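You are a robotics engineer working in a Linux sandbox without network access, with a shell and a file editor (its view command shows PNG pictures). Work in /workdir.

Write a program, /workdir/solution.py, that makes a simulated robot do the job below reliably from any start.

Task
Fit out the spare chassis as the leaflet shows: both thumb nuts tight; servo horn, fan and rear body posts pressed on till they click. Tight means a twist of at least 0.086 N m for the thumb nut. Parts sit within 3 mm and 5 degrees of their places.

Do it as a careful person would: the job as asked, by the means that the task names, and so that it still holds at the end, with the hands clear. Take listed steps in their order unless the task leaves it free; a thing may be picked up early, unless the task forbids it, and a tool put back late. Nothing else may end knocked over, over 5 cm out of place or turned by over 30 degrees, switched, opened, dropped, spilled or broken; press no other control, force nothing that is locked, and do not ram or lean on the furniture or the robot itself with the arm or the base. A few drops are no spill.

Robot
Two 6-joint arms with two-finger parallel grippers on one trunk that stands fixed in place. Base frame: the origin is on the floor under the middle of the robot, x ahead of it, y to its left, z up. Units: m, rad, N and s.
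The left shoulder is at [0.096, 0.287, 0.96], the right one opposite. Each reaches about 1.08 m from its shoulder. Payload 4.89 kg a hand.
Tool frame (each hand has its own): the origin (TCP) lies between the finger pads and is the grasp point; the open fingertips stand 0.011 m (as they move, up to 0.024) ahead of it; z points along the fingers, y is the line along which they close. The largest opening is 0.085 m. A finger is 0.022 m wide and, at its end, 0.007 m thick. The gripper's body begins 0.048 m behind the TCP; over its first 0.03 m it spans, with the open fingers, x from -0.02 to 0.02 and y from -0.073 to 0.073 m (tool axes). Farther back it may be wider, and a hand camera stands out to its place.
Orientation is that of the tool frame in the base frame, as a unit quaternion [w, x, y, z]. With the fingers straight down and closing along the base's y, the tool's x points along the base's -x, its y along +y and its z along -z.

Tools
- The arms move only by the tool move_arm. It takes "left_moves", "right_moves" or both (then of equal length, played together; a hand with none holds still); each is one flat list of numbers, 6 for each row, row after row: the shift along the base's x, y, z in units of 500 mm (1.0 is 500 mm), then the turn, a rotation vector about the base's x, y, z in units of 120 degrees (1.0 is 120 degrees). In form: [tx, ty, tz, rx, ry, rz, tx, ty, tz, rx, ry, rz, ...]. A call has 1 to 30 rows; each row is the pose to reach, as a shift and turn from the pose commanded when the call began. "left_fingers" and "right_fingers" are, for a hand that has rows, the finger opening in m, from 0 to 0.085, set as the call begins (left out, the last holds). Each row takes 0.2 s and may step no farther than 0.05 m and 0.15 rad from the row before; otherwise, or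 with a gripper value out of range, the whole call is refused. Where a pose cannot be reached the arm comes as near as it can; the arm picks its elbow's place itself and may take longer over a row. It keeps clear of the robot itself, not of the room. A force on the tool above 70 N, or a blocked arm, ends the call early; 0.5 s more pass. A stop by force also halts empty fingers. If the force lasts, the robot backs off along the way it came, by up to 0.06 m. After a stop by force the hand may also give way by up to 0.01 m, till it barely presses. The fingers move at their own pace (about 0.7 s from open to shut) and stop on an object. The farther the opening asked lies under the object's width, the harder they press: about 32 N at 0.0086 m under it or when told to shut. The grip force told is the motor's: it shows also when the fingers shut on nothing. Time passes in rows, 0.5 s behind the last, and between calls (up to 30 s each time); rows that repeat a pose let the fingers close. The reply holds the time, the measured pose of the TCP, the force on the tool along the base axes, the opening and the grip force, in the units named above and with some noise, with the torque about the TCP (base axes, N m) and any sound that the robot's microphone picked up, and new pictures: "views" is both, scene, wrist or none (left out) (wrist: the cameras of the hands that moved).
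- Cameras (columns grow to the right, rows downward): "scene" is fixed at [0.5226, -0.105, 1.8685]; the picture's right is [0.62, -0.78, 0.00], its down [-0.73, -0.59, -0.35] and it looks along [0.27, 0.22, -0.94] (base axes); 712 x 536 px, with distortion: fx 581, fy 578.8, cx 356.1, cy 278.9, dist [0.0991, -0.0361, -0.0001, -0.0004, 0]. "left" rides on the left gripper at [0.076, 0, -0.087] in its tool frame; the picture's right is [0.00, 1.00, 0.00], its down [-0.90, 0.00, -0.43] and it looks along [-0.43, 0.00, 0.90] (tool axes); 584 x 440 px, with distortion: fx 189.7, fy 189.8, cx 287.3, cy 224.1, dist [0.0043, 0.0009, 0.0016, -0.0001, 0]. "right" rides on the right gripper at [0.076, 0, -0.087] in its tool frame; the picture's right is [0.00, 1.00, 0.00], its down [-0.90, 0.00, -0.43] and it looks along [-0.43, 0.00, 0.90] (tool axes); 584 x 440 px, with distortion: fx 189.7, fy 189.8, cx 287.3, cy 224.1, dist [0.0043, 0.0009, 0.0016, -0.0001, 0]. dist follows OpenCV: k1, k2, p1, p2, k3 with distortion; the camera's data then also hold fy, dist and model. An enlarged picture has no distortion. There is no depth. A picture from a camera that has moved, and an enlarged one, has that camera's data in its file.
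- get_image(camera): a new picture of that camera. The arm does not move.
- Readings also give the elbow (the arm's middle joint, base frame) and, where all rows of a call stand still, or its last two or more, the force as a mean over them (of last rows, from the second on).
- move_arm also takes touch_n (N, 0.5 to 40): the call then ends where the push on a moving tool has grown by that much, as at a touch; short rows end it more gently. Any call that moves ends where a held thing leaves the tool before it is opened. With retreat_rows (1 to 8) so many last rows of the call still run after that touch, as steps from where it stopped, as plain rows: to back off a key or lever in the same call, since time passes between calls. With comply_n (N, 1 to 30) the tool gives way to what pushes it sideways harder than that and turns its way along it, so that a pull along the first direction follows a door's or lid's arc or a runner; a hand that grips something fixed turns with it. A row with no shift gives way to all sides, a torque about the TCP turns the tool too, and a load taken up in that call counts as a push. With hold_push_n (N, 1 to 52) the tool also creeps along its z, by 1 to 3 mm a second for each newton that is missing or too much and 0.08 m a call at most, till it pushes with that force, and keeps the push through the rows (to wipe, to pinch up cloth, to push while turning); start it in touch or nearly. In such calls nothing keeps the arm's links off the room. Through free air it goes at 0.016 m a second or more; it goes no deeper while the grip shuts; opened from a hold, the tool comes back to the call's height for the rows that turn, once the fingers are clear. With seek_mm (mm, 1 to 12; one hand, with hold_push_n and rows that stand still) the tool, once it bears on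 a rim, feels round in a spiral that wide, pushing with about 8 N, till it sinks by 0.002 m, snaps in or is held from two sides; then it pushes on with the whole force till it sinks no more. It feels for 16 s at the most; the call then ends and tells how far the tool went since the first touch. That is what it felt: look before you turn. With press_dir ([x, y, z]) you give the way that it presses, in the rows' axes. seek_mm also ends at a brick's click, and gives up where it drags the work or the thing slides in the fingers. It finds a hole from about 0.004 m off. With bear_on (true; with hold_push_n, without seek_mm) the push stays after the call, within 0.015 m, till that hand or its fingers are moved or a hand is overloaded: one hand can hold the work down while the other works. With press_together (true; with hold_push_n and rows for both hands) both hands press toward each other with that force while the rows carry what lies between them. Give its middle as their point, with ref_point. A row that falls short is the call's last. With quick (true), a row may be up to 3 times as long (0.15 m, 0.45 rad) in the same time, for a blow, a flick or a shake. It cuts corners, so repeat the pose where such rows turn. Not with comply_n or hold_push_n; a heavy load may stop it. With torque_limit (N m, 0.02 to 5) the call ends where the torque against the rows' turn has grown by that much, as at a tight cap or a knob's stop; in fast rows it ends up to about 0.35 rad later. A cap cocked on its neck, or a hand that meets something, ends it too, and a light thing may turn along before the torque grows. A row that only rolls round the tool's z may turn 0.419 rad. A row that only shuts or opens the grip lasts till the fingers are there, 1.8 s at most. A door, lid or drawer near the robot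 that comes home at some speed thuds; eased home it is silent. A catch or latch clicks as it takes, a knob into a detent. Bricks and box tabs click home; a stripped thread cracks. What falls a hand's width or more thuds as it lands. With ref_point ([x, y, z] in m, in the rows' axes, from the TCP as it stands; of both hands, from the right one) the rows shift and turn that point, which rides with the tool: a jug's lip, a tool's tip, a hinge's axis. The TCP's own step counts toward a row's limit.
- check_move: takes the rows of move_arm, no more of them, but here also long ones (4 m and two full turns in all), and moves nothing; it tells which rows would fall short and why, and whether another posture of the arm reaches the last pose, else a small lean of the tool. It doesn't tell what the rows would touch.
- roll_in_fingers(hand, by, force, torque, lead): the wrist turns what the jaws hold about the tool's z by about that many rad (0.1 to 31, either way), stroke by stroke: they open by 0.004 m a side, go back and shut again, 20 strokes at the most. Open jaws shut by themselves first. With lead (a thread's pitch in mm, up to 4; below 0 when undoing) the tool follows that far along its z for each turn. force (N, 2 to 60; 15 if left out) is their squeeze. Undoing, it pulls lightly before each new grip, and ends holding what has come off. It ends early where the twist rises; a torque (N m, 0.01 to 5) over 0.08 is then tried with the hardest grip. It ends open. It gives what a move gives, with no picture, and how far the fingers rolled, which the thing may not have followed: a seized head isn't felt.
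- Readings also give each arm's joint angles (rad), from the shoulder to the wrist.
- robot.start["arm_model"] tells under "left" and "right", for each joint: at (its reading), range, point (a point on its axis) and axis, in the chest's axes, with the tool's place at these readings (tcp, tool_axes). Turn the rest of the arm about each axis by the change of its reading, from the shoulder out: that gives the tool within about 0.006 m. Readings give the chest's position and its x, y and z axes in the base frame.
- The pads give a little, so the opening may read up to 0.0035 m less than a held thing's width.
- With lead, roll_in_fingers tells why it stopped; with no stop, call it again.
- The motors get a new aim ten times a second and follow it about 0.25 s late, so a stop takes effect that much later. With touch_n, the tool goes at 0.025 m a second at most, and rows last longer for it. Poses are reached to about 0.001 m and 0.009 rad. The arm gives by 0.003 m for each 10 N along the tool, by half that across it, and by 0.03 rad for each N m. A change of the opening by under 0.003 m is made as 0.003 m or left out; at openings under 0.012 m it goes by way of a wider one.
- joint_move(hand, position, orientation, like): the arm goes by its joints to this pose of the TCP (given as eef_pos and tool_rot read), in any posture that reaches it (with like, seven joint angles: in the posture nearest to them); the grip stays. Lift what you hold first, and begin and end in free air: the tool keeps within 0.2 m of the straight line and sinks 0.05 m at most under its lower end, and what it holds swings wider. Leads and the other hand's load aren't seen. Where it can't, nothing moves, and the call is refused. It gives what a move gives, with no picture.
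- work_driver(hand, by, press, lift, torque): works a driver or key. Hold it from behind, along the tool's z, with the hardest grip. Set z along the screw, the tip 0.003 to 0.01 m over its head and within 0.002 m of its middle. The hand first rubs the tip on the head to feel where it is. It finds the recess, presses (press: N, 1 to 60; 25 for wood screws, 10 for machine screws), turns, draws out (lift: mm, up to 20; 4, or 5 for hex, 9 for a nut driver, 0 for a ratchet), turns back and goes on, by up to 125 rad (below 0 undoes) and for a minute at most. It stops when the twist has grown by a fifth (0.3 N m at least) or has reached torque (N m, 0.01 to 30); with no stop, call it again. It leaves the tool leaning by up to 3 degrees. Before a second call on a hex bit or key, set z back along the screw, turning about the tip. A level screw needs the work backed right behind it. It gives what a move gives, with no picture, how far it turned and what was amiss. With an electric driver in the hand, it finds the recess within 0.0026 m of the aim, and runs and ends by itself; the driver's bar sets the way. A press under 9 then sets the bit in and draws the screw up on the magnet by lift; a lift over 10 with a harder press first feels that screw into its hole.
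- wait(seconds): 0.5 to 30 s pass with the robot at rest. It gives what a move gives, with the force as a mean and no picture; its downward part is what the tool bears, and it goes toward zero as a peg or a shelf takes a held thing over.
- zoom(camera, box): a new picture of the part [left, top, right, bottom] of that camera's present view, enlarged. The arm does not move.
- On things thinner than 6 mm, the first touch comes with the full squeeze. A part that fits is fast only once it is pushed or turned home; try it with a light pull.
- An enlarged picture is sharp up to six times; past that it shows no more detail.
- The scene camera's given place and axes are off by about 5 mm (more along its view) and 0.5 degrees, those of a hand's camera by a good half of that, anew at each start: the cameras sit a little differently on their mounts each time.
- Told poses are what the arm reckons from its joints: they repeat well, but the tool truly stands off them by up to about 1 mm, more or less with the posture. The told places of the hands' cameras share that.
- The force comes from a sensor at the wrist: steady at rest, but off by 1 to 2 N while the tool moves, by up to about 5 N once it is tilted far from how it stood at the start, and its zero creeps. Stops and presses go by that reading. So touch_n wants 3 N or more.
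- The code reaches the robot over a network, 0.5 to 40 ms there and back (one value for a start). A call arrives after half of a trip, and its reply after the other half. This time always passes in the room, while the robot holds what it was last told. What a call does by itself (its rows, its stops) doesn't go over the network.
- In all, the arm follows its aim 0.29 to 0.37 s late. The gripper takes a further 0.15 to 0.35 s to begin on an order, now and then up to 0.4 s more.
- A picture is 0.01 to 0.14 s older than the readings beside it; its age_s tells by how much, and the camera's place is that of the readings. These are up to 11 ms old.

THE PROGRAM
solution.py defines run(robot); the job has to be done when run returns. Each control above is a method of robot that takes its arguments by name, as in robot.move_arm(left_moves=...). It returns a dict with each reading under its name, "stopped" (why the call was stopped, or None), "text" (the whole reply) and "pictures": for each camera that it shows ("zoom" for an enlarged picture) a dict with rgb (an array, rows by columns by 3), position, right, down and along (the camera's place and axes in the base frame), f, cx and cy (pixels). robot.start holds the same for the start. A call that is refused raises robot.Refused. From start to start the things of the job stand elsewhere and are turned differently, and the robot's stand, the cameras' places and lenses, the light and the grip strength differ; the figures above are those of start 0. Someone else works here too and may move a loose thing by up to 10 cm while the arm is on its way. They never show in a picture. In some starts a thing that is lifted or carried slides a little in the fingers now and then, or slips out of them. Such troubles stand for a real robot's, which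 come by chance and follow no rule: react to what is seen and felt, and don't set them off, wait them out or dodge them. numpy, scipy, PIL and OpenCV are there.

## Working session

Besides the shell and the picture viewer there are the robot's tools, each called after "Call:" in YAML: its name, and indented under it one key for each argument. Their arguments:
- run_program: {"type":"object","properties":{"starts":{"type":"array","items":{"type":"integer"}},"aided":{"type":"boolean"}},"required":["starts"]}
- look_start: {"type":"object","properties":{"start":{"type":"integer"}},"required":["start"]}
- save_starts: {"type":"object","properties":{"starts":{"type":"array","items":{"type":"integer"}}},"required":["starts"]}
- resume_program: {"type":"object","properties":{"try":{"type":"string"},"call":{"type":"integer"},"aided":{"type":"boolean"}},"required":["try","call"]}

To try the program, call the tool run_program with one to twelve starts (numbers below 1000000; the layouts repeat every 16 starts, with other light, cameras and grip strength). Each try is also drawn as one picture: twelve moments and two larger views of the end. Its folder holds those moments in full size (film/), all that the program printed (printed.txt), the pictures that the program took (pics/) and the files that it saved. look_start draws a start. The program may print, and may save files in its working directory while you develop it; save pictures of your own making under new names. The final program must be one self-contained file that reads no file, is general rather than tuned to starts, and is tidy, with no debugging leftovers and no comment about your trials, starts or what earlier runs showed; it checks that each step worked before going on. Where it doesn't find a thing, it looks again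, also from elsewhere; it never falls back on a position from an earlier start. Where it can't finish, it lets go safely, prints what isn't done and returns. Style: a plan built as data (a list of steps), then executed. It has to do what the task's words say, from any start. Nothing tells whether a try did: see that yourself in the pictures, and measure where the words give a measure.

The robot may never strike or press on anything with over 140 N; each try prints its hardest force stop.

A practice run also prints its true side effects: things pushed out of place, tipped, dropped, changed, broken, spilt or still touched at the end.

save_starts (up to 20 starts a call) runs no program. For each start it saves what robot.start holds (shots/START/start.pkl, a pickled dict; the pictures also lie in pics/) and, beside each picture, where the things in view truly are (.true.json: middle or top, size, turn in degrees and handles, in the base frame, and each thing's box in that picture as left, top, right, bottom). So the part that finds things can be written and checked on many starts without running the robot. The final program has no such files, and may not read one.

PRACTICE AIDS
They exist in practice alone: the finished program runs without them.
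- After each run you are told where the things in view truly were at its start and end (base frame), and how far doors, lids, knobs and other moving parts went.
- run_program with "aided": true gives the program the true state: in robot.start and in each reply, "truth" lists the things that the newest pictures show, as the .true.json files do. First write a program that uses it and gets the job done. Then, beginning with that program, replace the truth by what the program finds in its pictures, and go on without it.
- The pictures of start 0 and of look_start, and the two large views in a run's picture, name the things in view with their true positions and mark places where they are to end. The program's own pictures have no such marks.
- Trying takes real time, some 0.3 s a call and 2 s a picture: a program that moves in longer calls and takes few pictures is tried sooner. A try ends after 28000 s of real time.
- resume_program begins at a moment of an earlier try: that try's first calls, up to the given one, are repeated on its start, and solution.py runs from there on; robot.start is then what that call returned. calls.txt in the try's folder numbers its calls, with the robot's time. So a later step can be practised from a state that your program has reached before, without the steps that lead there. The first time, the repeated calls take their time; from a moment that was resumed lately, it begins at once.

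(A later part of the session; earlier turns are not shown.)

```bash
cd /workdir && cat src/40_arm.py && cat src/35_find.py
```

```text
# ---------------------------------------------------------------------------- the arms

DOWN = np.diag([-1.0, 1.0, -1.0])
CAMERA = make_pose((0.0763, 0, -0.0865), turn([0, -25.456 * DEG, 0]) @ spin(90 * DEG))
UPPER_ARM, FOREARM, SIDE_OFFSET, WRIST_LINK, TOOL_LENGTH = 0.425, 0.392, 0.134, 0.1, 0.242
MAX_STRETCH, MAX_ROLL = 0.806, 168 * DEG
WIDE_OPEN = 0.085


def tool_turn(yaw, lean=0.0):
    """Fingers down, camera looking towards this yaw; a positive lean lifts the camera's side."""
    return spin(yaw) @ turn([0, lean, 0]) @ DOWN


class Arm:
    """One arm with its hand and camera."""

    def __init__(self, robot, name, readings):
        self.robot, self.name, self.readings = robot, name, readings
        self.side = 1 if name == "left" else -1
        chest = make_pose(readings["chest position"], np.array(readings["chest axes"]).T)
        self.base = apply(chest, np.array(readings["arm_model"][name]["point"][0]))
        self.offset = np.zeros(3)
        self.aim, self.trust = self.pose, 0
        self.clicked = False
        self.lens = readings["pictures"][name]
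        self.mount_error = np.eye(4)
        self.mat_rgb = mat_colour(self.lens["rgb"], MAT_RGB / 2)

    @property
    def pose(self):
        w, x, y, z = self.readings[self.name + "_tool_rot"]
        return make_pose(self.readings[self.name + "_eef_pos"] - self.offset, Rotation.from_quat([x, y, z, w]).as_matrix())

    @property
    def width(self):
        return self.readings[self.name + "_gripper_width"]

    @property
    def squeezing(self):
        """Whether the fingers bear on something hard."""
        return self.readings[self.name + "_grasp_force"] > 1.0 and self.width > MM

    @property
    def force(self):
        return np.array(self.readings[self.name + "_wrist_force"])

    @property
    def twist(self):
        """The torque against a clockwise turn, seen from above."""
        return self.readings[self.name + "_moment"][2]

    def posture(self, poses):
        """Stretch of the two long links, wrist roll, and points along wrist and forearm."""
        along = poses[..., :3, 2]
        wrist = poses[..., :3, 3] - TOOL_LENGTH * along - self.base
        radius = np.maximum(np.hypot(wrist[..., 0], wrist[..., 1]), SIDE_OFFSET)
        heading = np.arctan2(wrist[..., 1], wrist[..., 0]) + self.side * np.arcsin(SIDE_OFFSET / radius)
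        outward = np.stack([np.cos(heading), np.sin(heading), 0 * heading], -1)
        across = np.cross(UP, outward)
        link = unit(np.cross(along, across))
        bend = wrist - WRIST_LINK * link
        roll = np.arctan2((link * poses[..., :3, 1]).sum(-1), -(link * poses[..., :3, 0]).sum(-1))
        end = bend + self.side * SIDE_OFFSET * across
        joints = np.stack([wrist, bend, (bend + end) / 2, end, 0.92 * end + 0.012 * UP, 0.84 * end + 0.024 * UP], -2)
        return np.linalg.norm(end, axis=-1), roll, joints + self.base

    def reaches(self, poses):
        stretch, roll, _ = self.posture(poses)
        return (stretch < MAX_STRETCH) & (stretch > 0.3) & (abs(roll) < MAX_ROLL)

    def call(self, control, **arguments):
        try:
            reply = getattr(self.robot, control)(**arguments)
        except self.robot.Refused as refusal:
            raise Trouble(f"the robot refused a call ({refusal})") from refusal
        self.readings.update(reply)
        self.clicked |= any(line.startswith("heard") and ("snap" in line or "click" in line)
                            for line in reply["text"].splitlines())
        return reply.get("stopped")

    def path(self, start, end, stride):
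        """Poses from start to end, turning the way round that the wrist allows."""
        leans = [swing(-UP, pose[:3, 2]) for pose in (start, end)]
        yaws = [turn_vector(lean.T @ pose[:3, :3] @ DOWN)[2] for lean, pose in zip(leans, (start, end))]
        first, last = map(turn_vector, leans)
        shift, short = end[:3, 3] - start[:3, 3], (yaws[1] - yaws[0] + np.pi) % (2 * np.pi) - np.pi
        for yaw in (short, short - np.copysign(2 * np.pi, short)):
            angle = np.hypot(yaw, np.linalg.norm(last - first))
            count = int(max(np.linalg.norm(shift) / stride, angle / 0.125)) + 1
            poses = np.array([make_pose(start[:3, 3] + share * shift,
                                        turn(first + share * (last - first)) @ spin(yaws[0] + share * yaw) @ DOWN)
                              for share in np.linspace(0, 1, count + 1)])
            if abs(np.diff(self.posture(poses)[1])).max() < np.pi:
                break
        return list(poses[1:])

    def move(self, *goals, stride=0.045, **options):
        """Goes through the goals in turn; tells why it was stopped, if it was."""
        poses = []
        for goal in goals:
            poses += self.path(poses[-1] if poses else self.aim, goal, stride)
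        return self.play(poses, **options)

    def roll(self, angle, opening, shift=np.zeros(3), **options):
        """Sets the fingers, then turns the hand clockwise about its own axis."""
        shares = np.linspace(0, 1, int(abs(angle) / 0.39) + 2)
        return self.play([shifted(self.aim @ make_pose(rotation=spin(angle * share)), shift * share) for share in shares],
                         opening, **options)

    def play(self, poses, opening=None, **options):
        """Sends poses to the robot, one to a row."""
        if opening is not None:
            options[self.name + "_fingers"] = float(np.clip(opening, 0, WIDE_OPEN))
        while poses:
            turns = np.array([turn_vector(pose[:3, :3] @ self.aim[:3, :3].T) for pose in poses[:30]])
            count = max(1, np.cumprod(np.linalg.norm(turns, axis=1) < 2.8).sum())
            shifts = np.array(poses[:count])[:, :3, 3] - self.aim[:3, 3]
            rows = np.c_[shifts / 0.5, turns[:count] / (120 * DEG)]
            stopped = self.call("move_arm", **{self.name + "_moves": rows.ravel().tolist()}, **options)
            self.follow_aim(poses[:count], stopped, "hold_push_n" in options)
            poses = poses[count:]
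            if stopped:
                return stopped
        return None

    def follow_aim(self, rows, stopped, pushed):
        """Keeps track of the commanded pose, which the joints' friction scatters the readings round."""
        span = rows[-1][:3, 3] - self.aim[:3, 3]
        self.aim = rows[-1]
        if stopped:
            self.aim = shifted(self.aim, unit(span) * (unit(span) @ (self.pose - self.aim)[:3, 3]))
        if pushed or np.greater(difference(self.aim, self.pose), (0.002, 0.02)).any():
            self.lose_aim()
        elif not stopped and np.linalg.norm(span) > 0.012:
            self.trust = min(self.trust + 1, 6)
            error = turn_vector(self.pose[:3, :3] @ self.aim[:3, :3].T)
            self.aim = make_pose(self.aim[:3, 3] + (self.pose - self.aim)[:3, 3] / self.trust,
                                 turn(error / self.trust) @ self.aim[:3, :3])

    def lose_aim(self):
        self.aim, self.trust = self.pose, 0

    def travel(self, *goals, **options):
        """A move through free air, which has to arrive."""
        goals = [goal for goal, after in zip(goals, goals[1:]) if sum(difference(goal, after)) > 1e-4] + [goals[-1]]
        stopped = self.move(*goals, **options)
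        for _ in range(3):
            if not stopped and difference(self.pose, goals[-1])[0] > 0.004 and np.linalg.norm(self.force) < 10:
                stopped = self.move(goals[-1])
        if stopped or difference(self.pose, goals[-1])[0] > 0.004:
            raise Trouble(f"the {self.name} arm did not arrive ({stopped})")

    def lower(self, height, touch=4.0):
        """Sinks straight down to this height of the TCP; tells whether it touched something first."""
        return self.move(raised(self.aim, height - self.pose[2, 3]), stride=3 * MM, touch_n=touch)

    def set_fingers(self, opening):
        self.play([self.aim] * 2, opening)

    def press(self, push, **options):
        return self.play([self.aim] * 4, hold_push_n=push, press_dir=[0, 0, -1], **options)

    def look(self, points, most=6.0):
        """An enlarged picture that takes in these points."""
        self.call("wait", seconds=0.5)
        height, width = self.lens["rgb"].shape[:2]
        seen = apply(inverse(self.pose @ CAMERA @ self.mount_error), points)
        pixels = self.lens["f"] * seen[:, :2] / np.maximum(seen[:, 2:], 0.02) + [self.lens["cx"], self.lens["cy"]]
        size = np.array([width, height])
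        pixels = np.clip(pixels, 0, size)
        box = size * min(1.0, max((np.ptp(pixels, axis=0) / size).max(), 1 / most))
        corner = np.clip((pixels.min(0) + pixels.max(0) - box) / 2, 0, size - box)
        self.call("zoom", camera=self.name, box=[int(value) for value in np.r_[corner, corner + box]])
        view = View(self.readings["pictures"]["zoom"], self)
        drift = self.pose[:3, 3] - view.hand[:3, 3]
        self.offset, self.aim = self.offset + drift, shifted(self.aim, -drift)
        return view


# ---------------------------------------------------------------------------- finding things by colour

RING = LABELS["any"]
FAIR_MERIT, SURE_MERIT, GOOD_MERIT = 0.5, 0.7, 0.85
RISES = np.array([-7, 0, 7, 14]) * MM
BACK_OF_TABLE = 0.92


class Evidence:
    """What a view shows that the things already known do not explain."""

    def __init__(self, view, known, largest=None):
        self.view = view
        labels = np.zeros(view.rgb.shape[:2], np.uint8)
        for model, pose in known:
            view.paint(labels, model, pose)
        view.paint(labels, *view.fingers, colour="fingers")
        explained = np.take_along_axis(view.colours, labels[None], 0)
        self.hidden = self.clutter = labels == LABELS["fingers"]
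        if largest:
            self.clutter = self.hidden | self.surroundings((labels == 0) & (explained[0] < 0.5), largest)
        layers = np.r_[view.colours[:RING] - explained, explained - 1, np.ones_like(explained)] * ~self.clutter
        self.layers = np.pad(layers, ((0, 0), (1, 1), (1, 1)))

    def surroundings(self, strange, largest):
        """The pixels off the mat, and those of bulky things at the back of the table."""
        view = self.view
        familiar = cv2.morphologyEx((~strange & ~self.hidden).astype(np.uint8), cv2.MORPH_OPEN, np.ones((9, 9), np.uint8))
        if not familiar.any():
            return strange
        off_mat = cv2.fillConvexPoly(np.ones_like(familiar), cv2.convexHull(cv2.findNonZero(familiar)), 0)
        rows, columns = np.indices(strange.shape).reshape(2, -1)
        at_back = view.on_plane(np.c_[columns, rows], TABLE)[:, 0].reshape(strange.shape) > BACK_OF_TABLE
        span = int(largest * view.focal / (view.eye[2] - TABLE))
        strange = cv2.morphologyEx(strange.astype(np.uint8), cv2.MORPH_CLOSE, np.ones((7, 7), np.uint8)) > 0
        bulky = cv2.morphologyEx(((strange | self.hidden) & at_back).astype(np.uint8) | off_mat, cv2.MORPH_OPEN,
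                                 np.ones((span, span), np.uint8))
        bulky = cv2.dilate(bulky, np.ones((span // 3,) * 2, np.uint8)) & at_back
        return (bulky | cv2.dilate(off_mat, np.ones((9, 9), np.uint8))).astype(bool) & strange

    def template(self, kind, pose):
        """Sample pixels of a model and of a ring round it: class, place from its middle, area of each."""
        middle = apply(pose, kind.middle)
        scale = self.view.focal / max(self.view.depth(middle), 0.05)
        ring = int(np.clip(3 * MM * scale, 2, 12))
        pixels = np.clip(self.view.project(apply(pose, kind.corners)), -self.view.size, 2 * self.view.size)
        corner = pixels.min(0) - ring - 1
        labels = np.zeros((np.ptp(pixels, axis=0)[::-1] + 2 * ring + 3).astype(int), np.uint8)
        self.view.paint(labels, kind.model, pose, corner)
        grown = cv2.dilate(labels, np.ones((2 * ring + 1,) * 2, np.uint8)) > 0
        stride = int(np.sqrt(grown.sum() / 500)) + 1
        rows, columns = np.nonzero((grown & (labels != RING))[::stride, ::stride])
        classes = labels[rows * stride, columns * stride]
        places = np.c_[columns, rows] * stride + corner - self.view.project(middle)
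        return np.where(classes == 0, RING, classes), places, (stride / scale) ** 2

    def sample(self, classes, places, middles):
        pixels = np.clip((self.view.project(middles) + 1.5).astype(np.float32)[:, None] + places.astype(np.float32),
                         0, (self.view.size + 1).astype(np.float32)).astype(np.int32)
        return self.layers[classes, pixels[..., 1], pixels[..., 0]]


def placed(kind, rotation, middle):
    return make_pose(middle - rotation @ kind.middle, rotation)


def best_match(kind, evidence, rotation, middles):
    """The score and pose of the best of these places for the model's middle."""
    total = np.zeros(len(middles))
    pose = placed(kind, rotation, middles.mean(0))
    for item in evidence:
        classes, places, area = item.template(kind, pose)
        total += item.sample(classes, places, middles).sum(1) * area
    return total.max(), placed(kind, rotation, middles[total.argmax()])


def match_quality(kind, evidence, pose):
    """Near 1 where a model explains its pixels and stands free, near 0 or below where it does not."""
    gain, seen = np.zeros(2), np.zeros(2)
    for item in evidence:
        classes, places, _ = item.template(kind, pose)
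        middle, ring = apply(pose, kind.middle)[None], classes == RING
        gain += np.bincount(ring, item.sample(classes, places, middle)[0], 2) / max(len(ring), 1)
        seen += np.bincount(ring, item.sample(RING + 1, places, middle)[0], 2) / max(len(ring), 1)
    return gain / np.maximum(seen, 1e-6) @ [1, 0.7] * min(1.0, seen.sum() / 0.7)


def grid(spans, counts):
    return np.stack(np.meshgrid(*[np.linspace(-span, span, count) for span, count in zip(spans, counts)]), -1).reshape(-1, 3)


def attitudes(kind, tumbled):
    """Rotations worth trying: upright, or else lying any other way."""
    count = 36 if kind.radius > 0.03 else 24
    if not tumbled:
        return turns_about_z(count)[:max(1, count // len(kind.symmetries))]
    sides = turns_about_z(4)[:max(1, 4 // len(kind.symmetries))]
    tilts = (25, 50, 75, 90, 110, 140, 180) if kind.symmetries is ROUND else (25, 55, 90, 115, 150, 180)
    return [yaw @ turn([tilt * DEG, 0, 0]) @ side for tilt in tilts for side in sides for yaw in turns_about_z(count)]


def scan(kind, evidence, around, radius, rotations, rises):
    """Poses with the middle near a place, on the table or so far above the place: best first, each turned another way."""
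    step = max(radius / 8, min(kind.size.min() / 6, 4 * MM))
    offsets = grid((radius, radius, 0), (2 * int(radius / step) + 1,) * 2 + (1,)) + around * [1, 1, 0]
    matches, poses = [], []
    for rotation in rotations:
        lying = TABLE - ((kind.corners - kind.middle) @ rotation[2]).min()
        heights = [lying] + [around[2] + rise for rise in rises if around[2] + rise > lying + 2 * MM]
        matches.append(best_match(kind, evidence, rotation, (offsets[:, None] + np.outer(heights, UP)).reshape(-1, 3)))
    for _, pose in sorted(matches, key=lambda match: -match[0])[:120]:
        if all(kind.gap(pose, other)[1] > 40 * DEG for other in poses):
            poses.append(pose)
    return poses


def polish(kind, evidence, pose, upright):
    """Climbs to the best match near a pose."""
    for step in (4 * MM, 2 * MM, 1 * MM):
        angle = min(step / kind.radius * 1.5, 15 * DEG)
        turns = [np.eye(3)] + [turn(axis * angle * s) for axis in ([UP] if upright else np.eye(3)) for s in BOTH]
        offsets = grid((step, step, 0), (5, 5, 1)) if upright else grid((step,) * 3, (5, 5, 3))
        for _ in range(8):
            before = pose
            score, pose = max((best_match(kind, evidence, change @ pose[:3, :3], apply(pose, kind.middle) + offsets)
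                               for change in turns), key=lambda match: match[0])
            pose = raised(pose, max(0.0, TABLE - 1.5 * MM - apply(pose, kind.corners)[:, 2].min()))
            if np.less(difference(before, pose), (0.6 * step, 1e-6)).all():
                break
    return score, pose


def twisted(kind, item, pose):
    """The pose turned about the part's own axis so that its colours fit best."""
    angles = np.arange(-24, 25, 1.5) * DEG
    poses = [pose @ make_pose(rotation=spin(angle)) for angle in angles]
    scores = [match_quality(kind, [item], pose) for pose in poses]
    return poses[np.convolve(scores - np.min(scores), np.hanning(7), "same").argmax()]


def key_patches(kind, item):
    """How much of a thing's key colour lies unexplained round each pixel, and the pixels where that peaks."""
    span = max(3, int(kind.size[:2].min() * 0.8 * item.view.focal / (item.view.eye[2] - TABLE)))
    level = cv2.blur(cv2.blur(np.maximum(item.layers[LABELS[kind.key], 1:-1, 1:-1], 0), (span, span)), (span, span))
    peaks = np.argwhere((level == cv2.dilate(level, np.ones((span, span), np.uint8))) & (level > 0.05))
    return level, peaks[np.argsort(-level[tuple(peaks.T)])[:60], ::-1]


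def likely_places(kind, evidence, on_table, ground):
    """Where the views agree on a patch of a thing's key colour, with something there for it to lie on."""
    levels, peaks = zip(*[key_patches(kind, item) for item in evidence])
    heights = TABLE + (kind.size.min() / 2 + np.arange(0, 0.08, 0.003) if kind.grips else kind.size[2:] / 2)
    found = []
    for item, pixels in zip(evidence, peaks):
        for pixel in pixels:
            ray = item.view.on_plane(np.tile(pixel, (len(heights), 1)), heights[:, None])
            hover = ray[:, 2] - ground(ray) - kind.size[2] / 2
            total, count = np.zeros((2, len(ray)))
            for other, level in zip(evidence, levels):
                spots = other.view.project(ray)
                columns, rows = np.clip(spots, 0, other.view.size - 1).astype(int).T
                seen = other.view.shows(spots, -1) & ~other.hidden[rows, columns]
                total, count = total + seen * np.sqrt(abs(level[rows, columns])), count + seen
            score = total / np.maximum(count, 1) - 0.5 * abs(hover) - (hover > 0.012)
            found.append((score.max(), ray[score.argmax()]))
    chosen = []
    for _, place in sorted(found, key=lambda entry: -entry[0]):
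        if on_table(place) and all(np.linalg.norm(place - other) > max(0.4 * kind.radius, 0.012) for other in chosen):
            chosen.append(place)
    return chosen


def search(kind, evidence, places, tumbled):
    """The matches for a thing at these places, best first: quality and pose."""
    matches = [(-1.0, None)]
    for place in places:
        near = [item for item in evidence if item.view.shows(item.view.project(place), -20)]
        rises = np.array([-6, 0, 6] if len(near) > 1 else [0]) * MM if kind.grips else []
        pose = scan(kind, near, place, max(0.55 * kind.radius, 0.012), attitudes(kind, tumbled), rises)[0]
        if match_quality(kind, near, pose) > matches[0][0] - 0.3:
            pose = polish(kind, near, pose, not tumbled)[1]
            matches = sorted(matches + [(match_quality(kind, near, pose), pose)], key=lambda match: -match[0])
    return [match for match in matches if match[0] > 0.05]


def fins_crosswise(views, pose):
    """Whether the speed control's fins run across the x of this pose."""
    along, across = 0.0, 0.0
    for view in views:
        top = apply(pose, grid((11 * MM, 11 * MM, 0), (60, 60, 1)) + UP * 18 * MM).reshape(60, 60, 3)
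        patch = cv2.remap(view.contrast.sum(2), view.project(top).astype(np.float32), None, cv2.INTER_LINEAR)
        along, across = along + patch.mean(0).var(), across + patch.mean(1).var()
    return along > across


def lettering(views, pose):
    """How many views show the receiver's lettering on the top of this pose, less those that show that face blank."""
    top = apply(pose, grid((13 * MM, 6 * MM, 0), (80, 40, 1)) + UP * RECEIVER.size[Z]).reshape(40, 80, 3)
    votes = 0
    for view in views:
        if unit(view.eye - top[20, 40]) @ pose[:3, Z] > 0.25:
            red = cv2.remap(view.rgb, view.project(top).astype(np.float32), None, cv2.INTER_LINEAR)[..., 0]
            votes += 1 if np.percentile(red, 92) > 1.9 * np.percentile(red, 25) else -1
    return votes


def mottling(views, pose):
    """How strongly two views agree on a cloudy tint on the top of this pose, which the bumper's underside lacks."""
    top = apply(pose, grid((13 * MM, 21 * MM, 0), (26, 42, 1)) + (0, 0, BUMPER.size[Z])).reshape(42, 26, 3)
    clouds = []
    for view in views:
        smooth = cv2.GaussianBlur(view.rgb.astype(np.float32), (0, 0), 1.5)
        level = np.log(cv2.remap(smooth, view.project(top).astype(np.float32), None, cv2.INTER_LINEAR) + 1)
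        warmth = level[..., 0] - level[..., 2]
        clouds.append(cv2.GaussianBlur(warmth, (0, 0), 1.2) - cv2.GaussianBlur(warmth, (0, 0), 5))
    return np.sqrt(max(0.0, np.mean(clouds[0] * clouds[1])))


def right_face_up(kind, views, pose, expected):
    """The pose or its overturned twin, as markings tell them apart; failing those, the one that was expected."""
    twins = [pose, kind.overturned(pose)]
    if kind is RECEIVER:
        return max(twins, key=lambda twin: lettering(views, twin))
    if kind is BUMPER and abs(pose[2, 2]) > 0.85:
        under, upright = sorted(twins, key=lambda twin: twin[2, 2])
        return upright if mottling(views, upright) > 0.004 else under
    return max(twins, key=lambda twin: twin[:3, Z] @ expected[:3, Z]) if kind.two_faced else pose


def refine(kind, evidence, pose, others):
    """Fits a rough pose to the edges; gives a merit of up to about 1, and the pose."""
    spacing = max(0.6 * MM, kind.radius / 50)
    sights = [item.view.sight(kind.model, others + [item.view.fingers], spacing) for item in evidence]
    starts = [pose]
    if kind is CONTROL and fins_crosswise([item.view for item in evidence], pose):
        starts = [pose @ make_pose(rotation=spin(np.pi / 2))]
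    if tilt_of(pose) < 20 * DEG:
        level = placed(kind, swing(starts[0][:3, 2], UP) @ starts[0][:3, :3], apply(pose, kind.middle))
        starts += [level] + [raised(level, TABLE - level[2, 3])] * int(level[2, 3] < TABLE + 4 * MM)
    slacks = ((3, 3, 3, 10, 10, 10), (3, 3, 3, 0.02, 0.02, 10), (3, 3, 0.1, 0.02, 0.02, 10))
    fits = [fit_edges(sights, start, slack) for start, slack in zip(starts, slacks)]
    hardly_tilted = len(fits) > 1 and tilt_of(fits[0][0]) * kind.radius < 0.9 * MM
    bonuses = (-0.15 * hardly_tilted - 0.08 * round(tilt_of(pose) / (90 * DEG)), 0.03, 0.06)
    return max(((0.6 * (share + bonus) + 0.5 * match_quality(kind, evidence, pose), pose)
                for (pose, share), bonus in zip(fits, bonuses)), key=lambda match: match[0])


def locate(kind, evidence, guess, others, may_tumble):
    """The exact pose of a part that close views show near a guess: merit and pose."""
    def best_of(poses):
        return max([best] + [refine(kind, evidence, polish(kind, evidence, pose, False)[1], others) for pose in poses],
                   key=lambda match: match[0])

    best = refine(kind, evidence, guess, others)
    best = best_of([guess])
    for tumbled, count in ((False, 2), (True, 6))[:1 + may_tumble]:
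        if best[0] < GOOD_MERIT or (kind is SERVO and not tumbled):
            middle = apply(best[1] if best[0] > 0.35 else guess, kind.middle)
            best = best_of(scan(kind, evidence, middle, 0.012, attitudes(kind, tumbled), RISES)[:count])
    if best[0] < GOOD_MERIT and tilt_of(best[1]) > 20 * DEG:
        best = best_of([placed(kind, best[1][:3, :3] @ turn(axis * np.pi), apply(best[1], kind.middle)) for axis in np.eye(3)])
    if tilt_of(best[1]) > 135 * DEG:
        twins = [refine(kind, evidence, kind.overturned(best[1], thickness), others) for thickness in (2.5 * MM, None)]
        best = max(best, *twins, key=lambda match: match[0])
    return best
```

```bash
cd /workdir && sed -n 1,300p src/70_job.py
```

```text
# ---------------------------------------------------------------------------- doing the job

PARKING = {"right": make_pose((0.55, -0.5, 1.1), DOWN), "left": make_pose((0.55, 0.6, 1.1), DOWN)}
OVERVIEW = (("right", -0.22), ("left", 0.15), ("left", 0.52))
ATTEMPTS = 12
SQUEEZE = 20 * MM
HEAVIEST_PART = 5.0
SETTLING, SLIPPING = (0.5, 0.3, 0.15, 0.2, 0.3, 0.4), (0.7, 0.3, 2, 0.2, 3, 0.4)
SLIPS = [(slide * MM, swung * DEG) for slide in (0, 2, 4, 6, 9, -2, -5) for swung in (0, 6, -6)]
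PECKS = [turn @ [0, reach * MM, 0] for reach, count in ((0.9, 6), (1.7, 10)) for turn in turns_about_z(count)]
PUSHES = (10, 16, 22, 30, 40)
STROKE, MOST_STROKES = 68 * DEG, 48
NUT_LOOSE, NUT_LIGHT, NUT_FIRM = 22 * MM, 12 * MM, 0.0
SNUG, TIGHT_ENOUGH, TIGHT = 0.05, 0.11, 0.14


def round_about(point, reach):
    return grid((reach, reach, 0), (2, 2, 1)) + point


def way_out(hand):
    """The most upward direction that runs between the fingers."""
    return unit(UP - hand[:3, Y] * hand[2, Y])


class Job:
    """The arms, what they know of the bench, and the moves that every step is made of."""

    def __init__(self, robot):
        self.readings = dict(robot.start)
        self.arms = {name: Arm(robot, name, self.readings) for name in PARKING}
        self.bench = Bench()
        self.active = None
        self.grip_width, self.idle_force = 0.0, np.zeros(3)
        self.chassis_lost = False

    # ------------------------------------------------------------------------ getting about

    def go(self, arm, goal, opening=None, load=None):
        """Takes a hand to a pose by a free way, with the other arm parked."""
        if self.active not in (None, arm):
            self.park()
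        self.active = arm
        gaps = {round(gap / MM) for gap in (arm.width, opening) if gap is not None}
        points = [part for gap in gaps for part in hand_points(gap)[1:]]
        if load:
            points += [apply(load.held, solid.surface(7 * MM)) for solid in load.kind.model if solid.has_body]
        way = way_to(arm, self.bench.relief(load), goal, thinned(np.concatenate(points)))
        if opening is not None and way[0][2, 3] > arm.aim[2, 3] + MM:
            arm.travel(way[0])
        arm.travel(*way, opening=opening)
        self.idle_force = arm.force

    def park(self):
        if self.active:
            self.go(self.active, PARKING[self.active.name])
        self.active = None

    # ------------------------------------------------------------------------ looking

    def calibrate(self, arm):
        """Finds how the hand's camera sits, from its own finger pads."""
        views = []
        for opening in (0.06, 0.025):
            arm.set_fingers(opening)
            pads = np.concatenate([solid.corners for solid in finger_model(opening) if solid.exact])
            views.append(arm.look(apply(arm.pose, np.r_[pads + 8 * MM, pads - [8 * MM, 8 * MM, 0]])))
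        arm.set_fingers(WIDE_OPEN)
        error, share = mount_error(views)
        if share < 0.7:
            raise Trouble(f"the {arm.name} camera does not show its fingers")
        arm.mount_error = error

    def overview(self, aside=0.0):
        """Pictures of the whole table."""
        views = []
        for name, y in OVERVIEW:
            arm = self.arms[name]
            self.go(arm, make_pose((0.816 - abs(aside) / 2, y + aside, 1.073), DOWN), WIDE_OPEN)
            if np.array_equal(arm.mount_error, np.eye(4)):
                self.calibrate(arm)
            views.append(arm.look(grid((0.27, 0.3, 0), (2, 2, 1)) + [0.84, y, TABLE]))
        return views

    def survey(self):
        """Finds the chassis and every other thing on the table, going close to those that are in doubt."""
        bench = self.bench
        for aside in (0.0, 0.06, -0.06):
            doubtful = []
            try:
                views = self.overview(aside)
            except Trouble as trouble:
                print(f"Looking over the table: {trouble}.")
                continue
            bench.map_mat(views)
            for thing in bench.things:
                quality, thing.pose = next(iter(bench.matches(thing, views)), (0.0, None))
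                doubtful += [thing] * bool(thing.kind.grips and quality < 0.5 + 0.2 * (thing.kind is POST))
            if bench.chassis.pose is not None and self.refit(bench.chassis, views, 6 * MM):
                break
        else:
            raise Trouble("the chassis was not found")
        bench.map_clutter(views)
        for part in sorted(doubtful, key=lambda part: -part.kind.size[Z]):
            try:
                self.find(part)
            except Trouble as trouble:
                print(f"Looking over the table: {trouble}.")

    def views_of(self, point, frame, baseline=np.eye(3)[1], distance=0.10):
        """Two pictures of a point from different sides, each taking in the frame; none where no arm gets there."""
        relief = self.bench.relief()
        for arm in sorted(self.arms.values(), key=lambda arm: np.linalg.norm(arm.base - point) - 0.1 * (arm is self.active)):
            pair = viewpoints(arm, relief, point, baseline, distance)
            if pair is not None:
                views = []
                for pose in sorted(pair, key=lambda pose: difference(pose, arm.aim)[0]):
                    self.go(arm, pose, WIDE_OPEN)
                    views.append(arm.look(frame))
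                return views
        return []

    def inspect(self, part, may_tumble=True):
        """Looks at a part from near by to find just how it lies; gives the merit of what was found."""
        bench = self.bench
        longest = part.pose[:3, part.kind.size[:2].argmax()]
        baseline = unit(np.cross(UP, longest)) if abs(longest[2]) < 0.9 else np.eye(3)[1]
        views = self.views_of(part.middle, part.box(0.025), baseline)
        if not views:
            return 0.0
        for thing in bench.things:
            if not thing.kind.grips and thing.pose is not None and thing.is_near(part):
                self.refit(thing, views, 3 * MM)
        evidence = [Evidence(view, bench.known(part)) for view in views]
        merit, pose = locate(part.kind, evidence, part.pose, bench.known(part, near=part), may_tumble)
        if merit > FAIR_MERIT:
            part.pose = right_face_up(part.kind, views, pose, part.pose)
        return merit

    def guesses(self, part, where):
        """Poses where a part may be: near a point, or, for a number, in an overview taken so far aside."""
        part.pose = None
        views = self.views_of(where, round_about(where, 0.13), distance=0.16) if np.ndim(where) else self.overview(where)
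        matches = self.bench.matches(part, views) if views else []
        if views and (not matches or matches[0][0] < 0.5):
            matches = sorted(matches + self.bench.matches(part, views, True), key=lambda match: -match[0])
        return [pose for quality, pose in matches[:3] if quality > 0.15]

    def find(self, part):
        """Makes sure where a loose part is, searching ever wider for it if need be."""
        on_chassis = [apply(self.bench.chassis.pose, np.array([x, 0, 0.02])) for x in (-0.09, 0.09)]
        searches = [(None, SURE_MERIT), (part.middle, SURE_MERIT)] if part.pose is not None else []
        searches += [(0.0, FAIR_MERIT + 0.05)] + [(where, FAIR_MERIT) for where in (*on_chassis, 0.09, -0.09)]
        best = (0.0, None)
        for where, enough in searches:
            for part.pose in [part.pose] if where is None else self.guesses(part, where):
                if best[0] < SURE_MERIT:
                    best = max(best, (self.inspect(part), part.pose), key=lambda match: match[0])
            if best[0] > enough:
                part.pose = best[1]
                return
        part.pose = None
        raise Trouble(f"the {part.kind.name} was not found")

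    def find_chassis(self):
        for aside in (0.0, 0.06, -0.06):
            views = self.overview(aside)
            for _, pose in self.bench.matches(self.bench.chassis, views)[:2]:
                self.bench.move(self.bench.chassis, pose)
                if self.refit(self.bench.chassis, views, 6 * MM):
                    self.chassis_lost = False
                    return
        raise Trouble("the chassis was not found")

    def sight(self, view, thing):
        """A thing in a view, with what may hide it there."""
        return view.sight(thing.kind.model, self.bench.known(thing, near=thing) + [view.fingers])

    def refit(self, thing, views, reach):
        """Follows a thing that lies level and may have shifted a little; tells whether it was seen."""
        height = self.bench.place_of(thing.step)[2, 3] if thing.step else TABLE
        pose, share = fit_edges([self.sight(view, thing) for view in views], thing.pose, (3, 3, 0.3, 0.05, 0.05, 1),
                                reach, levelled(thing.pose, height))
        if share > 0.5:
            self.bench.move(thing, pose)
        return share > 0.5

    def follow_chassis(self, *views):
        self.chassis_lost = not any(self.refit(self.bench.chassis, views, reach * MM) for reach in (3, 8))
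        if self.chassis_lost:
            raise Trouble("the chassis is not where it was")

    def learn_held(self, view, part):
        """Notes how a part that was just gripped sits in the fingers, and the edges that show on it."""
        part.pose = view.hand @ part.held
        if not part.kind.squash:
            pose, share = fit_edges([self.sight(view, part)], part.pose, SETTLING, 1.5 * MM, axes=view.hand[:3, :3])
            part.pose = pose if share > 0.5 else part.pose
        part.held, part.edges = inverse(view.hand) @ part.pose, view.edges_on(part.kind.model, part.pose)
        if len(part.edges[0]) < 30:
            raise Trouble(f"the {part.kind.name} does not show in the fingers")

    def follow_held(self, view, part):
        """Finds how the part sits in the fingers, where it may have slid or swung; tells whether it was seen."""
        part.pose = expected = view.hand @ part.held
        sights, axes = [(view, lambda pose: part.edges)], view.hand[:3, :3]
        pose, share = fit_edges(sights, expected, SETTLING, 1 * MM, axes=axes)
        pinch = apply(view.hand, UP * (fingertip(view.width) - 5 * MM))
        for slide, swung in SLIPS:
            start = make_pose(pinch - UP * slide, turn(axes[:, 1] * swung)) @ shifted(expected, -pinch)
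            other = fit_edges(sights, start, SLIPPING, 1.5 * MM, axes=axes)
            if other[1] - 0.1 > share:
                pose, share = other[0], other[1] - 0.1
        if share > 0.4:
            part.pose, part.held = pose, inverse(view.hand) @ pose
        return share > 0.4

    # ------------------------------------------------------------------------ handling

    def pick(self, part, route):
        arm, kind = route.arm, part.kind
        part.pose = route.source
        hand = part.pose @ route.grasp
        back = way_out(hand)
        self.go(arm, shifted(hand, back * 0.05), route.opening)
        view = arm.look(part.box(0.01))
        pose, share = fit_edges([self.sight(view, part)], part.pose, (2, 2, 0.2, 0.3, 0.3, 2))
        if share < 0.45:
            raise Trouble(f"the {kind.name} is no longer where it was")
        part.pose, hand = pose, pose @ route.grasp
        arm.travel(shifted(hand, back * 0.035))
        if arm.move(hand, stride=5 * MM, touch_n=4) and arm.pose[2, 3] > hand[2, 3] + 1.5 * MM:
            raise Trouble(f"the fingers met something on the way to the {kind.name}")
        held = inverse(arm.pose) @ part.pose
        held[1, 3] = inverse(route.grasp)[1, 3]
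        if kind.squash:
            arm.set_fingers(route.width + 2 * MM)
            arm.set_fingers(route.width - kind.squash)
            arm.call("wait", seconds=2.0)
        else:
            arm.set_fingers(route.width - SQUEEZE)
        view = arm.look(part.box(0.004), 3.2)
        if not ((arm.squeezing or kind.squash) and -4 * MM - kind.squash < arm.width - route.width < 2 * MM):
            arm.set_fingers(max(route.opening, arm.width + 5 * MM))
            raise Trouble(f"the fingers did not close on the {kind.name}")
        part.held, self.grip_width = held, arm.width
        self.learn_held(view, part)

    def still_held(self, arm, part):
        """Whether the fingers' readings are as they were; those of a soft part tell nothing."""
        return part.kind.squash or (arm.squeezing and abs(arm.width - self.grip_width) < 1.5 * MM)

    def shows_in_hand(self, arm, part):
        return self.follow_held(arm.look(apply(arm.pose @ part.held, part.kind.corners), 3), part)

    def is_fast(self, arm, part, step):
        """Whether a gripped part has already clicked or been screwed into its place, as a light pull shows."""
        at_place = np.linalg.norm(part.middle - apply(self.bench.place_of(step), part.kind.middle)) < 7 * MM
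        return (at_place and step.fastening in ("click", "screw")
                and arm.move(raised(arm.aim, 0.01), stride=3 * MM, touch_n=4) and self.still_held(arm, part))

    def lift(self, arm, height):
        """Lifts a gripped part; tells whether it came free. One that is caught is lowered again."""
        start = arm.pose[2, 3]
        arm.travel(raised(arm.aim, height), stride=5 * MM)
        caught = self.idle_force[2] - arm.force[2] > HEAVIEST_PART
        if caught:
            arm.lower(start)
        return not caught

    def carry(self, arm, part, pose):
        """Brings a held part to a pose."""
        self.go(arm, pose @ inverse(part.held), load=part)
        if not self.still_held(arm, part):
            raise Trouble(f"the {part.kind.name} slipped in the fingers")

    def let_go(self, arm, part, opening):
        """Opens the fingers and withdraws; from a long part that leans on it, the hand draws back along its axis."""
        part.pose, part.held = arm.pose @ part.held, None
        arm.set_fingers(opening)
        if part.box(0)[:, 2].max() > TABLE + 0.12 and tilt_of(part.pose) > 45 * DEG:
            arm.travel(shifted(arm.aim, arm.aim[:3, Z] * -0.08), stride=5 * MM)
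        arm.travel(shifted(arm.aim, way_out(arm.aim) * 0.035), stride=0.015)

    def touch_down(self, arm, part, opening):
        """Lowers a part by feel on to the mat below it, and lets go."""
        arm.lower(arm.pose[2, 3] - apply(arm.pose @ part.held, part.kind.corners)[:, 2].min() + TABLE - 3 * MM, 3)
        self.let_go(arm, part, opening)

    def set_down(self, arm, part, target, opening):
        """Leaves a part on the mat, to take it again another way."""
        self.carry(arm, part, raised(target, 0.03))
        self.shows_in_hand(arm, part)
        hand = target @ inverse(part.held)
        if arm.reaches(hand) and lean_of(hand) < 65 * DEG:
            arm.travel(raised(hand, 0.022))
        self.touch_down(arm, part, opening)

    def line_up(self, arm, part, step, turned):
```

```bash
cd /workdir && sed -n 300,600p src/70_job.py; cat flip.py; cat t27.py; cat ed.py
```

```text
    def line_up(self, arm, part, step, turned):
        """Brings a held part right over its place, looking at both on the way down."""
        bench, height, views = self.bench, (step.entry + 7) * MM, []
        clear = max(CARRY_HEIGHT - bench.place_of(step)[2, 3], height + (35 if step.base is not CHASSIS else 8) * MM)
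        self.carry(arm, part, raised(bench.place_of(step) @ turned, clear))
        while len(views) < 4:
            part.pose = arm.pose @ part.held
            views.append(arm.look(np.r_[part.box(0.004), round_about(bench.place_of(step)[:3, 3], 0.06)]))
            if not (self.still_held(arm, part) and self.follow_held(views[-1], part)):
                raise Trouble(f"the {part.kind.name} is not in the fingers as it was")
            self.follow_chassis(*views)
            if step.base is not CHASSIS:
                self.refit(bench.base_of(step), views, 2 * MM)
            hand = bench.place_of(step) @ turned @ inverse(part.held)
            if not arm.reaches(hand) or bench.relief(part).crowding(raised(hand, (step.proud + 1.5) * MM), arm.width) == np.inf:
                raise Trouble(f"the fingers have no room as they now hold the {part.kind.name}")
            arm.travel(raised(hand, height))
            if np.less(difference(views[-1].hand, raised(hand, height)), (0.004, 0.03)).all():
                return
        raise Trouble(f"the {part.kind.name} could not be lined up")

    def height_left(self, arm, part, step):
        return (arm.pose @ part.held)[2, 3] - self.bench.place_of(step)[2, 3]

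    def peck(self, arm, part, bottom, is_in):
        """Touches down at spots round the present one, never dragging the part, until it is in."""
        start = raised(arm.pose, 3 * MM)
        for spot in PECKS:
            if self.still_held(arm, part) and not is_in():
                arm.lose_aim()
                arm.move(raised(arm.aim, 3 * MM), shifted(start, spot))
                arm.lower(bottom)

    def seat(self, arm, part, step, feel):
        """Lowers a part into its place, feeling round for the way in if asked to; tells whether it went in."""
        def is_in():
            return arm.clicked or self.height_left(arm, part, step) < (step.proud + 2) * MM

        def on_rim():
            return not is_in() and self.height_left(arm, part, step) > (step.entry - 1.2) * MM

        arm.clicked = False
        bottom = arm.pose[2, 3] - self.height_left(arm, part, step) + (step.proud if step.fastening == "slide" else -2) * MM
        arm.lower(bottom)
        if feel and on_rim() and part.kind is HORN:
            self.peck(arm, part, bottom, lambda: not on_rim())
        elif feel and not is_in() and self.height_left(arm, part, step) > (step.entry - 2) * MM:
            arm.press(8, seek_mm=3)
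        if step.fastening == "click":
            for push in PUSHES:
                if push <= part.kind.friction and not arm.clicked and self.still_held(arm, part):
                    arm.press(push)
            if not arm.clicked:
                self.shows_in_hand(arm, part)
        elif not is_in():
            arm.lower(bottom, 9)
        return is_in() or (step.fastening == "slide" and self.height_left(arm, part, step) < (step.entry - 8) * MM)

    def press_home(self, arm, part, step, height):
        """Presses with the fingertips on a part that stands this high in its place, until it is down or clicks."""
        opening, clicks = max(0.0, self.grip_width - 13 * MM), step.fastening == "click"
        top = apply(self.bench.place_of(step), UP * part.kind.size[Z])
        hand = make_pose(top + UP * fingertip(opening), swing(arm.aim[:3, Z], -UP) @ arm.aim[:3, :3])
        self.go(arm, raised(hand, height + 0.014), opening)
        arm.lower(hand[2, 3] - 7 * MM, 4 if clicks else 10)
        for push in PUSHES[1:]:
            if clicks and not arm.clicked:
                arm.press(push)
        arm.travel(raised(arm.aim, 0.03), opening=opening + 0.01 + 0.02 * clicks)
        if clicks and not arm.clicked:
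            if part.kind.two_faced:
                part.pose = part.kind.overturned(part.pose)
            raise Trouble(f"the {part.kind.name} does not click")

    def put_in_place(self, part, route, step):
        arm = route.arm
        turned = make_pose(rotation=self.bench.place_of(step)[:3, :3].T @ route.target[:3, :3])
        for feel in (False, True, False, True):
            self.line_up(arm, part, step, turned)
            if self.seat(arm, part, step, feel):
                break
            if not self.lift(arm, (step.entry + 12) * MM - self.height_left(arm, part, step)):
                break
        else:
            raise Trouble(f"the {part.kind.name} does not go into its place")
        height = max(0.0, self.height_left(arm, part, step))
        self.let_go(arm, part, route.release)
        if step.fastening == "click" and not arm.clicked:
            self.confirm(part, step, height, 0.7)
            self.press_home(arm, part, step, height)
        elif step.fastening == "slide" and (step.proud + 3) * MM < height < (step.entry - 8) * MM:
            self.press_home(arm, part, step, height)

    def sits(self, part, step, height=0.0, leeway=1.0):
        """Whether a part, as last seen, is this far above its place."""
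        gap = part.kind.gap(part.pose, raised(self.bench.place_of(step), height))
        return np.less(gap, (3 * MM * leeway, 5 * DEG * leeway)).all()

    def confirm(self, part, step, height=0.0, leeway=1.0):
        """Checks in pictures that a part that was let go sits this far above its place."""
        bench = self.bench
        part.pose = levelled(part.pose, bench.place_of(step)[2, 3] + height)
        view = self.active.look(np.r_[part.box(0.004), round_about(part.middle, 0.05)])
        if not self.refit(bench.chassis, [view], 3 * MM):
            self.find_chassis()
        starts = [part.pose, part.kind.twin_of(raised(bench.place_of(step), height), part.pose)]
        if part.kind is HORN:
            starts = [twisted(HORN, Evidence(view, bench.known(part)), start) for start in starts]
        part.pose, share = max((fit_edges([self.sight(view, part)], start, (1.5, 1.5, 0.3, 0.3, 0.3, 3), 1.5 * MM)
                                for start in starts), key=lambda fit: fit[1])
        if not (share > 0.6 and self.sits(part, step, height, 0.8 * leeway)):
            if not (self.inspect(part, False) > FAIR_MERIT and self.sits(part, step, height, leeway)):
                self.chassis_lost = True
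                raise Trouble(f"the {part.kind.name} does not sit in its place")

    def choose_route(self, part, step):
        """The way on for a part; where there seems to be none, the table is looked over from elsewhere."""
        for aside in (0.0, 0.09, -0.09):
            if aside:
                self.bench.map_clutter(self.overview(aside))
            route, final = self.bench.route(list(self.arms.values()), part, step)
            if route:
                return route, final
        raise Trouble(f"there is no way to take the {part.kind.name}")

    def mount(self, part, step):
        """Fetches a part, by way of the mat where one grasp will not do, and puts it in its place."""
        for _ in range(6):
            self.find(part)
            if step.fastening in ("rest", "slide") and self.sits(part, step, leeway=0.8):
                return
            route, final = self.choose_route(part, step)
            part.failed_grasps.append(route.family)
            self.pick(part, route)
            if self.is_fast(route.arm, part, step):
                self.let_go(route.arm, part, route.opening)
                part.pose = self.bench.place_of(step)
                return
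            if not (self.lift(route.arm, 0.015) and self.still_held(route.arm, part)):
                if route.arm.squeezing or part.kind.squash:
                    self.touch_down(route.arm, part, route.opening)
                raise Trouble(f"the {part.kind.name} did not come up as it was gripped")
            if final:
                self.put_in_place(part, route, step)
                self.confirm(part, step, step.proud * MM * (step.fastening == "screw"), 1 + (step.fastening == "click"))
                return
            self.set_down(route.arm, part, route.target, route.release)
            part.failed_grasps.pop()
        raise Trouble(f"the {part.kind.name} could not be brought upright")

    # ------------------------------------------------------------------------ screwing

    def stroke_start(self, step, half_turn):
        return self.bench.place_of(step) @ make_pose(UP * (3.5 * MM + fingertip(NUT.size[1])), half_turn @ DOWN)

    def reach_for_nut(self, step):
        """Puts the open fingers round a nut on its stud; gives the arm and which way round its hand is."""
        def awkwardness(choice):
            arm, start = choice[0], self.stroke_start(step, choice[1])
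            stretch, roll, _ = arm.posture(np.array([raised(start, 0.04), start @ make_pose(rotation=spin(STROKE))]))
            return abs(roll).max() + 100 * max(0.0, stretch.max() - 0.79) + 2 * (arm is not self.active)

        arm, half_turn = min(((arm, half_turn) for arm in self.arms.values() for half_turn in TWO_WAY), key=awkwardness)
        self.go(arm, raised(self.stroke_start(step, half_turn), 0.035), NUT_LOOSE + 4 * MM)
        self.follow_chassis(arm.look(round_about(self.bench.place_of(step)[:3, 3], 0.05)))
        start = self.stroke_start(step, half_turn)
        arm.travel(raised(start, 0.02))
        if arm.move(start, stride=5 * MM, touch_n=4) and arm.pose[2, 3] > start[2, 3] + 2 * MM:
            raise Trouble("the fingers met something on the way to the nut")
        return arm, half_turn

    def firm_stroke(self, arm, idle):
        """Turns on in small steps with the full grip until the nut is tight; gives the greatest steady twist felt."""
        twists, steady = [0.0, 0.0], 0.0
        while len(twists) < 17 and steady < TIGHT:
            arm.roll(STROKE / 15, NUT_FIRM)
            twists.append(arm.twist - idle)
            steady = max(steady, np.mean(twists[-3:]))
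        return steady

    def tighten(self, nut, step):
        """Runs a nut down its stud stroke by stroke, then makes it tight."""
        arm, half_turn = self.reach_for_nut(step)
        start, idle_twists, snug, twist = arm.aim, [], False, 0.0
        for stroke in range(1, MOST_STROKES + 1):
            idle_force = arm.force
            idle_twists.append(arm.twist)
            idle = np.mean(idle_twists[-15:])
            if snug:
                before, twist = twist, self.firm_stroke(arm, idle)
                tight, snug = twist >= TIGHT or min(before, twist) > TIGHT_ENOUGH, twist > SNUG
            else:
                stopped = arm.roll(STROKE, NUT_LIGHT, torque_limit=0.09)
                tight, snug = False, bool(stopped) or arm.twist - idle > 1.3 * SNUG
            gripped = abs(arm.width - NUT.size[1]) < 2 * MM
            if tight or not gripped or stroke == MOST_STROKES:
                break
            start = shifted(start, (arm.force - idle_force) * [1, 1, 0] * 0.07 * MM)
            arm.roll(turn_vector(inverse(arm.aim) @ start)[2], NUT_LOOSE, (start - arm.aim)[:3, 3])
            if stroke % 12 == 0:
                self.follow_chassis(arm.look(round_about(self.bench.place_of(step)[:3, 3], 0.05)))
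                start = self.stroke_start(step, half_turn)
        arm.set_fingers(NUT_LOOSE)
        arm.travel(raised(arm.aim, 0.035), stride=0.015)
        if gripped and not (tight or snug):
            nut.step, nut.pose = None, NUT.overturned(nut.pose)
            raise Trouble("the nut does not take the thread this way up")
        nut.step = None
        self.confirm(nut, step)
        nut.step = step
        if not (tight and gripped):
            raise Trouble("the nut is not tight yet")

    # ------------------------------------------------------------------------ steps

    def recover(self, part):
        """Backs out of a move that went wrong, and puts down what is still in the hand."""
        arm = self.active
        if part.held is None:
            if arm and arm.width < WIDE_OPEN - 8 * MM:
                arm.set_fingers(arm.width + 4 * MM)
        elif arm.squeezing or (part.kind.squash and self.shows_in_hand(arm, part)):
            self.go(arm, raised(self.bench.place_aside(arm, part), 0.08) @ inverse(part.held), load=part)
            self.touch_down(arm, part, max(arm.width, self.grip_width) + part.kind.squash + 10 * MM)
        else:
            arm.set_fingers(arm.width + 10 * MM)
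            part.pose, part.held = arm.pose @ part.held, None
            part.pose = raised(part.pose, self.bench.relief(part).ground(part.middle) - part.box(0)[:, 2].min())
            del part.failed_grasps[-1:]

    def carry_out(self, step):
        """Does one step of the plan, trying again where something goes wrong."""
        loose = [thing for thing in self.bench.things if thing.kind is step.kind and not thing.step]
        part = min(loose, key=lambda thing: thing.pose is None)
        for attempt in range(ATTEMPTS):
            try:
                if attempt:
                    self.recover(part)
                if self.chassis_lost:
                    self.find_chassis()
                if not part.step:
                    self.mount(part, step)
                    part.step = step
                if step.fastening == "screw":
                    self.tighten(part, step)
                return
            except Trouble as trouble:
                print(f"At the {step.name}: {trouble}.")
        raise Trouble(f"the {step.name} could not be fitted")

    def finish(self):
        """Leaves the hands empty and clear."""
        for _ in range(3):
            try:
                for part in self.bench.things:
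                    if part.held is not None:
                        self.recover(part)
                return self.park()
            except Trouble as trouble:
                print(f"Clearing the hands: {trouble}.")


def run(robot):
    job, steps = Job(robot), list(PLAN)
    try:
        job.survey()
        while steps:
            job.carry_out(steps[0])
            steps.pop(0)
    except Exception as trouble:
        print(f"Stopped: {trouble}.")
    job.finish()
    print("Not done: " + ", ".join(step.name for step in steps) + "." if steps else "The chassis is fitted out.")

FLIPS = [BUMPER, FAN, RECEIVER]
_rfu = right_face_up
_INV = set()
def right_face_up(kind, views, pose, expected):
    if kind is BUMPER and abs(pose[2, 2]) > .85: LOG('  mottling %.1f' % (1000 * mottling(views, max(pose, kind.overturned(pose), key=lambda t: t[2, 2]))))
    p = _rfu(kind, views, pose, expected)
    if kind in _INV and (kind is RECEIVER or abs(pose[2, 2]) > .85): p = kind.overturned(p)
    T = [round(t['tilt']) for t in _D['job'].readings.get('truth') or [] if _KINDS.get(t['name']) is kind]
    LOG('  face', kind.name, _pp(p), 'true tilt', T)
    return p
_co = Job.carry_out
def _co2(self, step):
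    if step.kind in FLIPS:
        part = next(t for t in self.bench.things if t.kind is step.kind)
        if step.kind is not FAN: _INV.add(step.kind)
        part.pose = step.kind.overturned(part.pose)
        for _ in range(8):
            try:
                self.find(part)
                if tilt_of(part.pose) < .3: break
                route, final = self.choose_route(part, step)
                self.pick(part, route); self.lift(route.arm, 0.015); self.set_down(route.arm, part, route.target, route.release)
            except Trouble as t:
                print('flipping', t); self.recover(part)
        _INV.clear(); LOG('FLIPPED', step.name)
    _co(self, step)
Job.carry_out = _co2
from dv import *
st=pickle.load(open('runs/036_start4/states/11.pkl','rb'))
job=job_at('036_start4',11);arm=job.arms['left'];rel=job.bench.relief()
print(pp(arm.aim),arm.posture(arm.aim)[:2],job.readings['left_joint angles'],job.readings['left_elbow'])
pts=thinned(np.concatenate(hand_points(50)[1:]))
col=np.array([raised(arm.aim,h) for h in np.arange(0,.2,.03)])
print(arm.reaches(col),arm.posture(col)[0],rel.links_clear(arm,col),rel.free(arm,col,pts))
P=np.array(arm.path(raised(arm.aim,.1),PARKING['left'],.03));print(arm.posture(P)[0],arm.posture(P)[1]/DEG)
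def sub(f,a,b):
    f='src/'+[x for x in __import__('os').listdir('src') if x.startswith(str(f))][0]
    s=open(f).read(); assert s.count(a)==1,(f,s.count(a),a); open(f,'w').write(s.replace(a,b))
def between(f,a,b,new):
    f='src/'+[x for x in __import__('os').listdir('src') if x.startswith(str(f))][0]
    s=open(f).read(); assert s.count(a)==1,(f,s.count(a),a); i=s.index(a); j=s.index(b,i+1); open(f,'w').write(s[:i]+new+s[j:])
```

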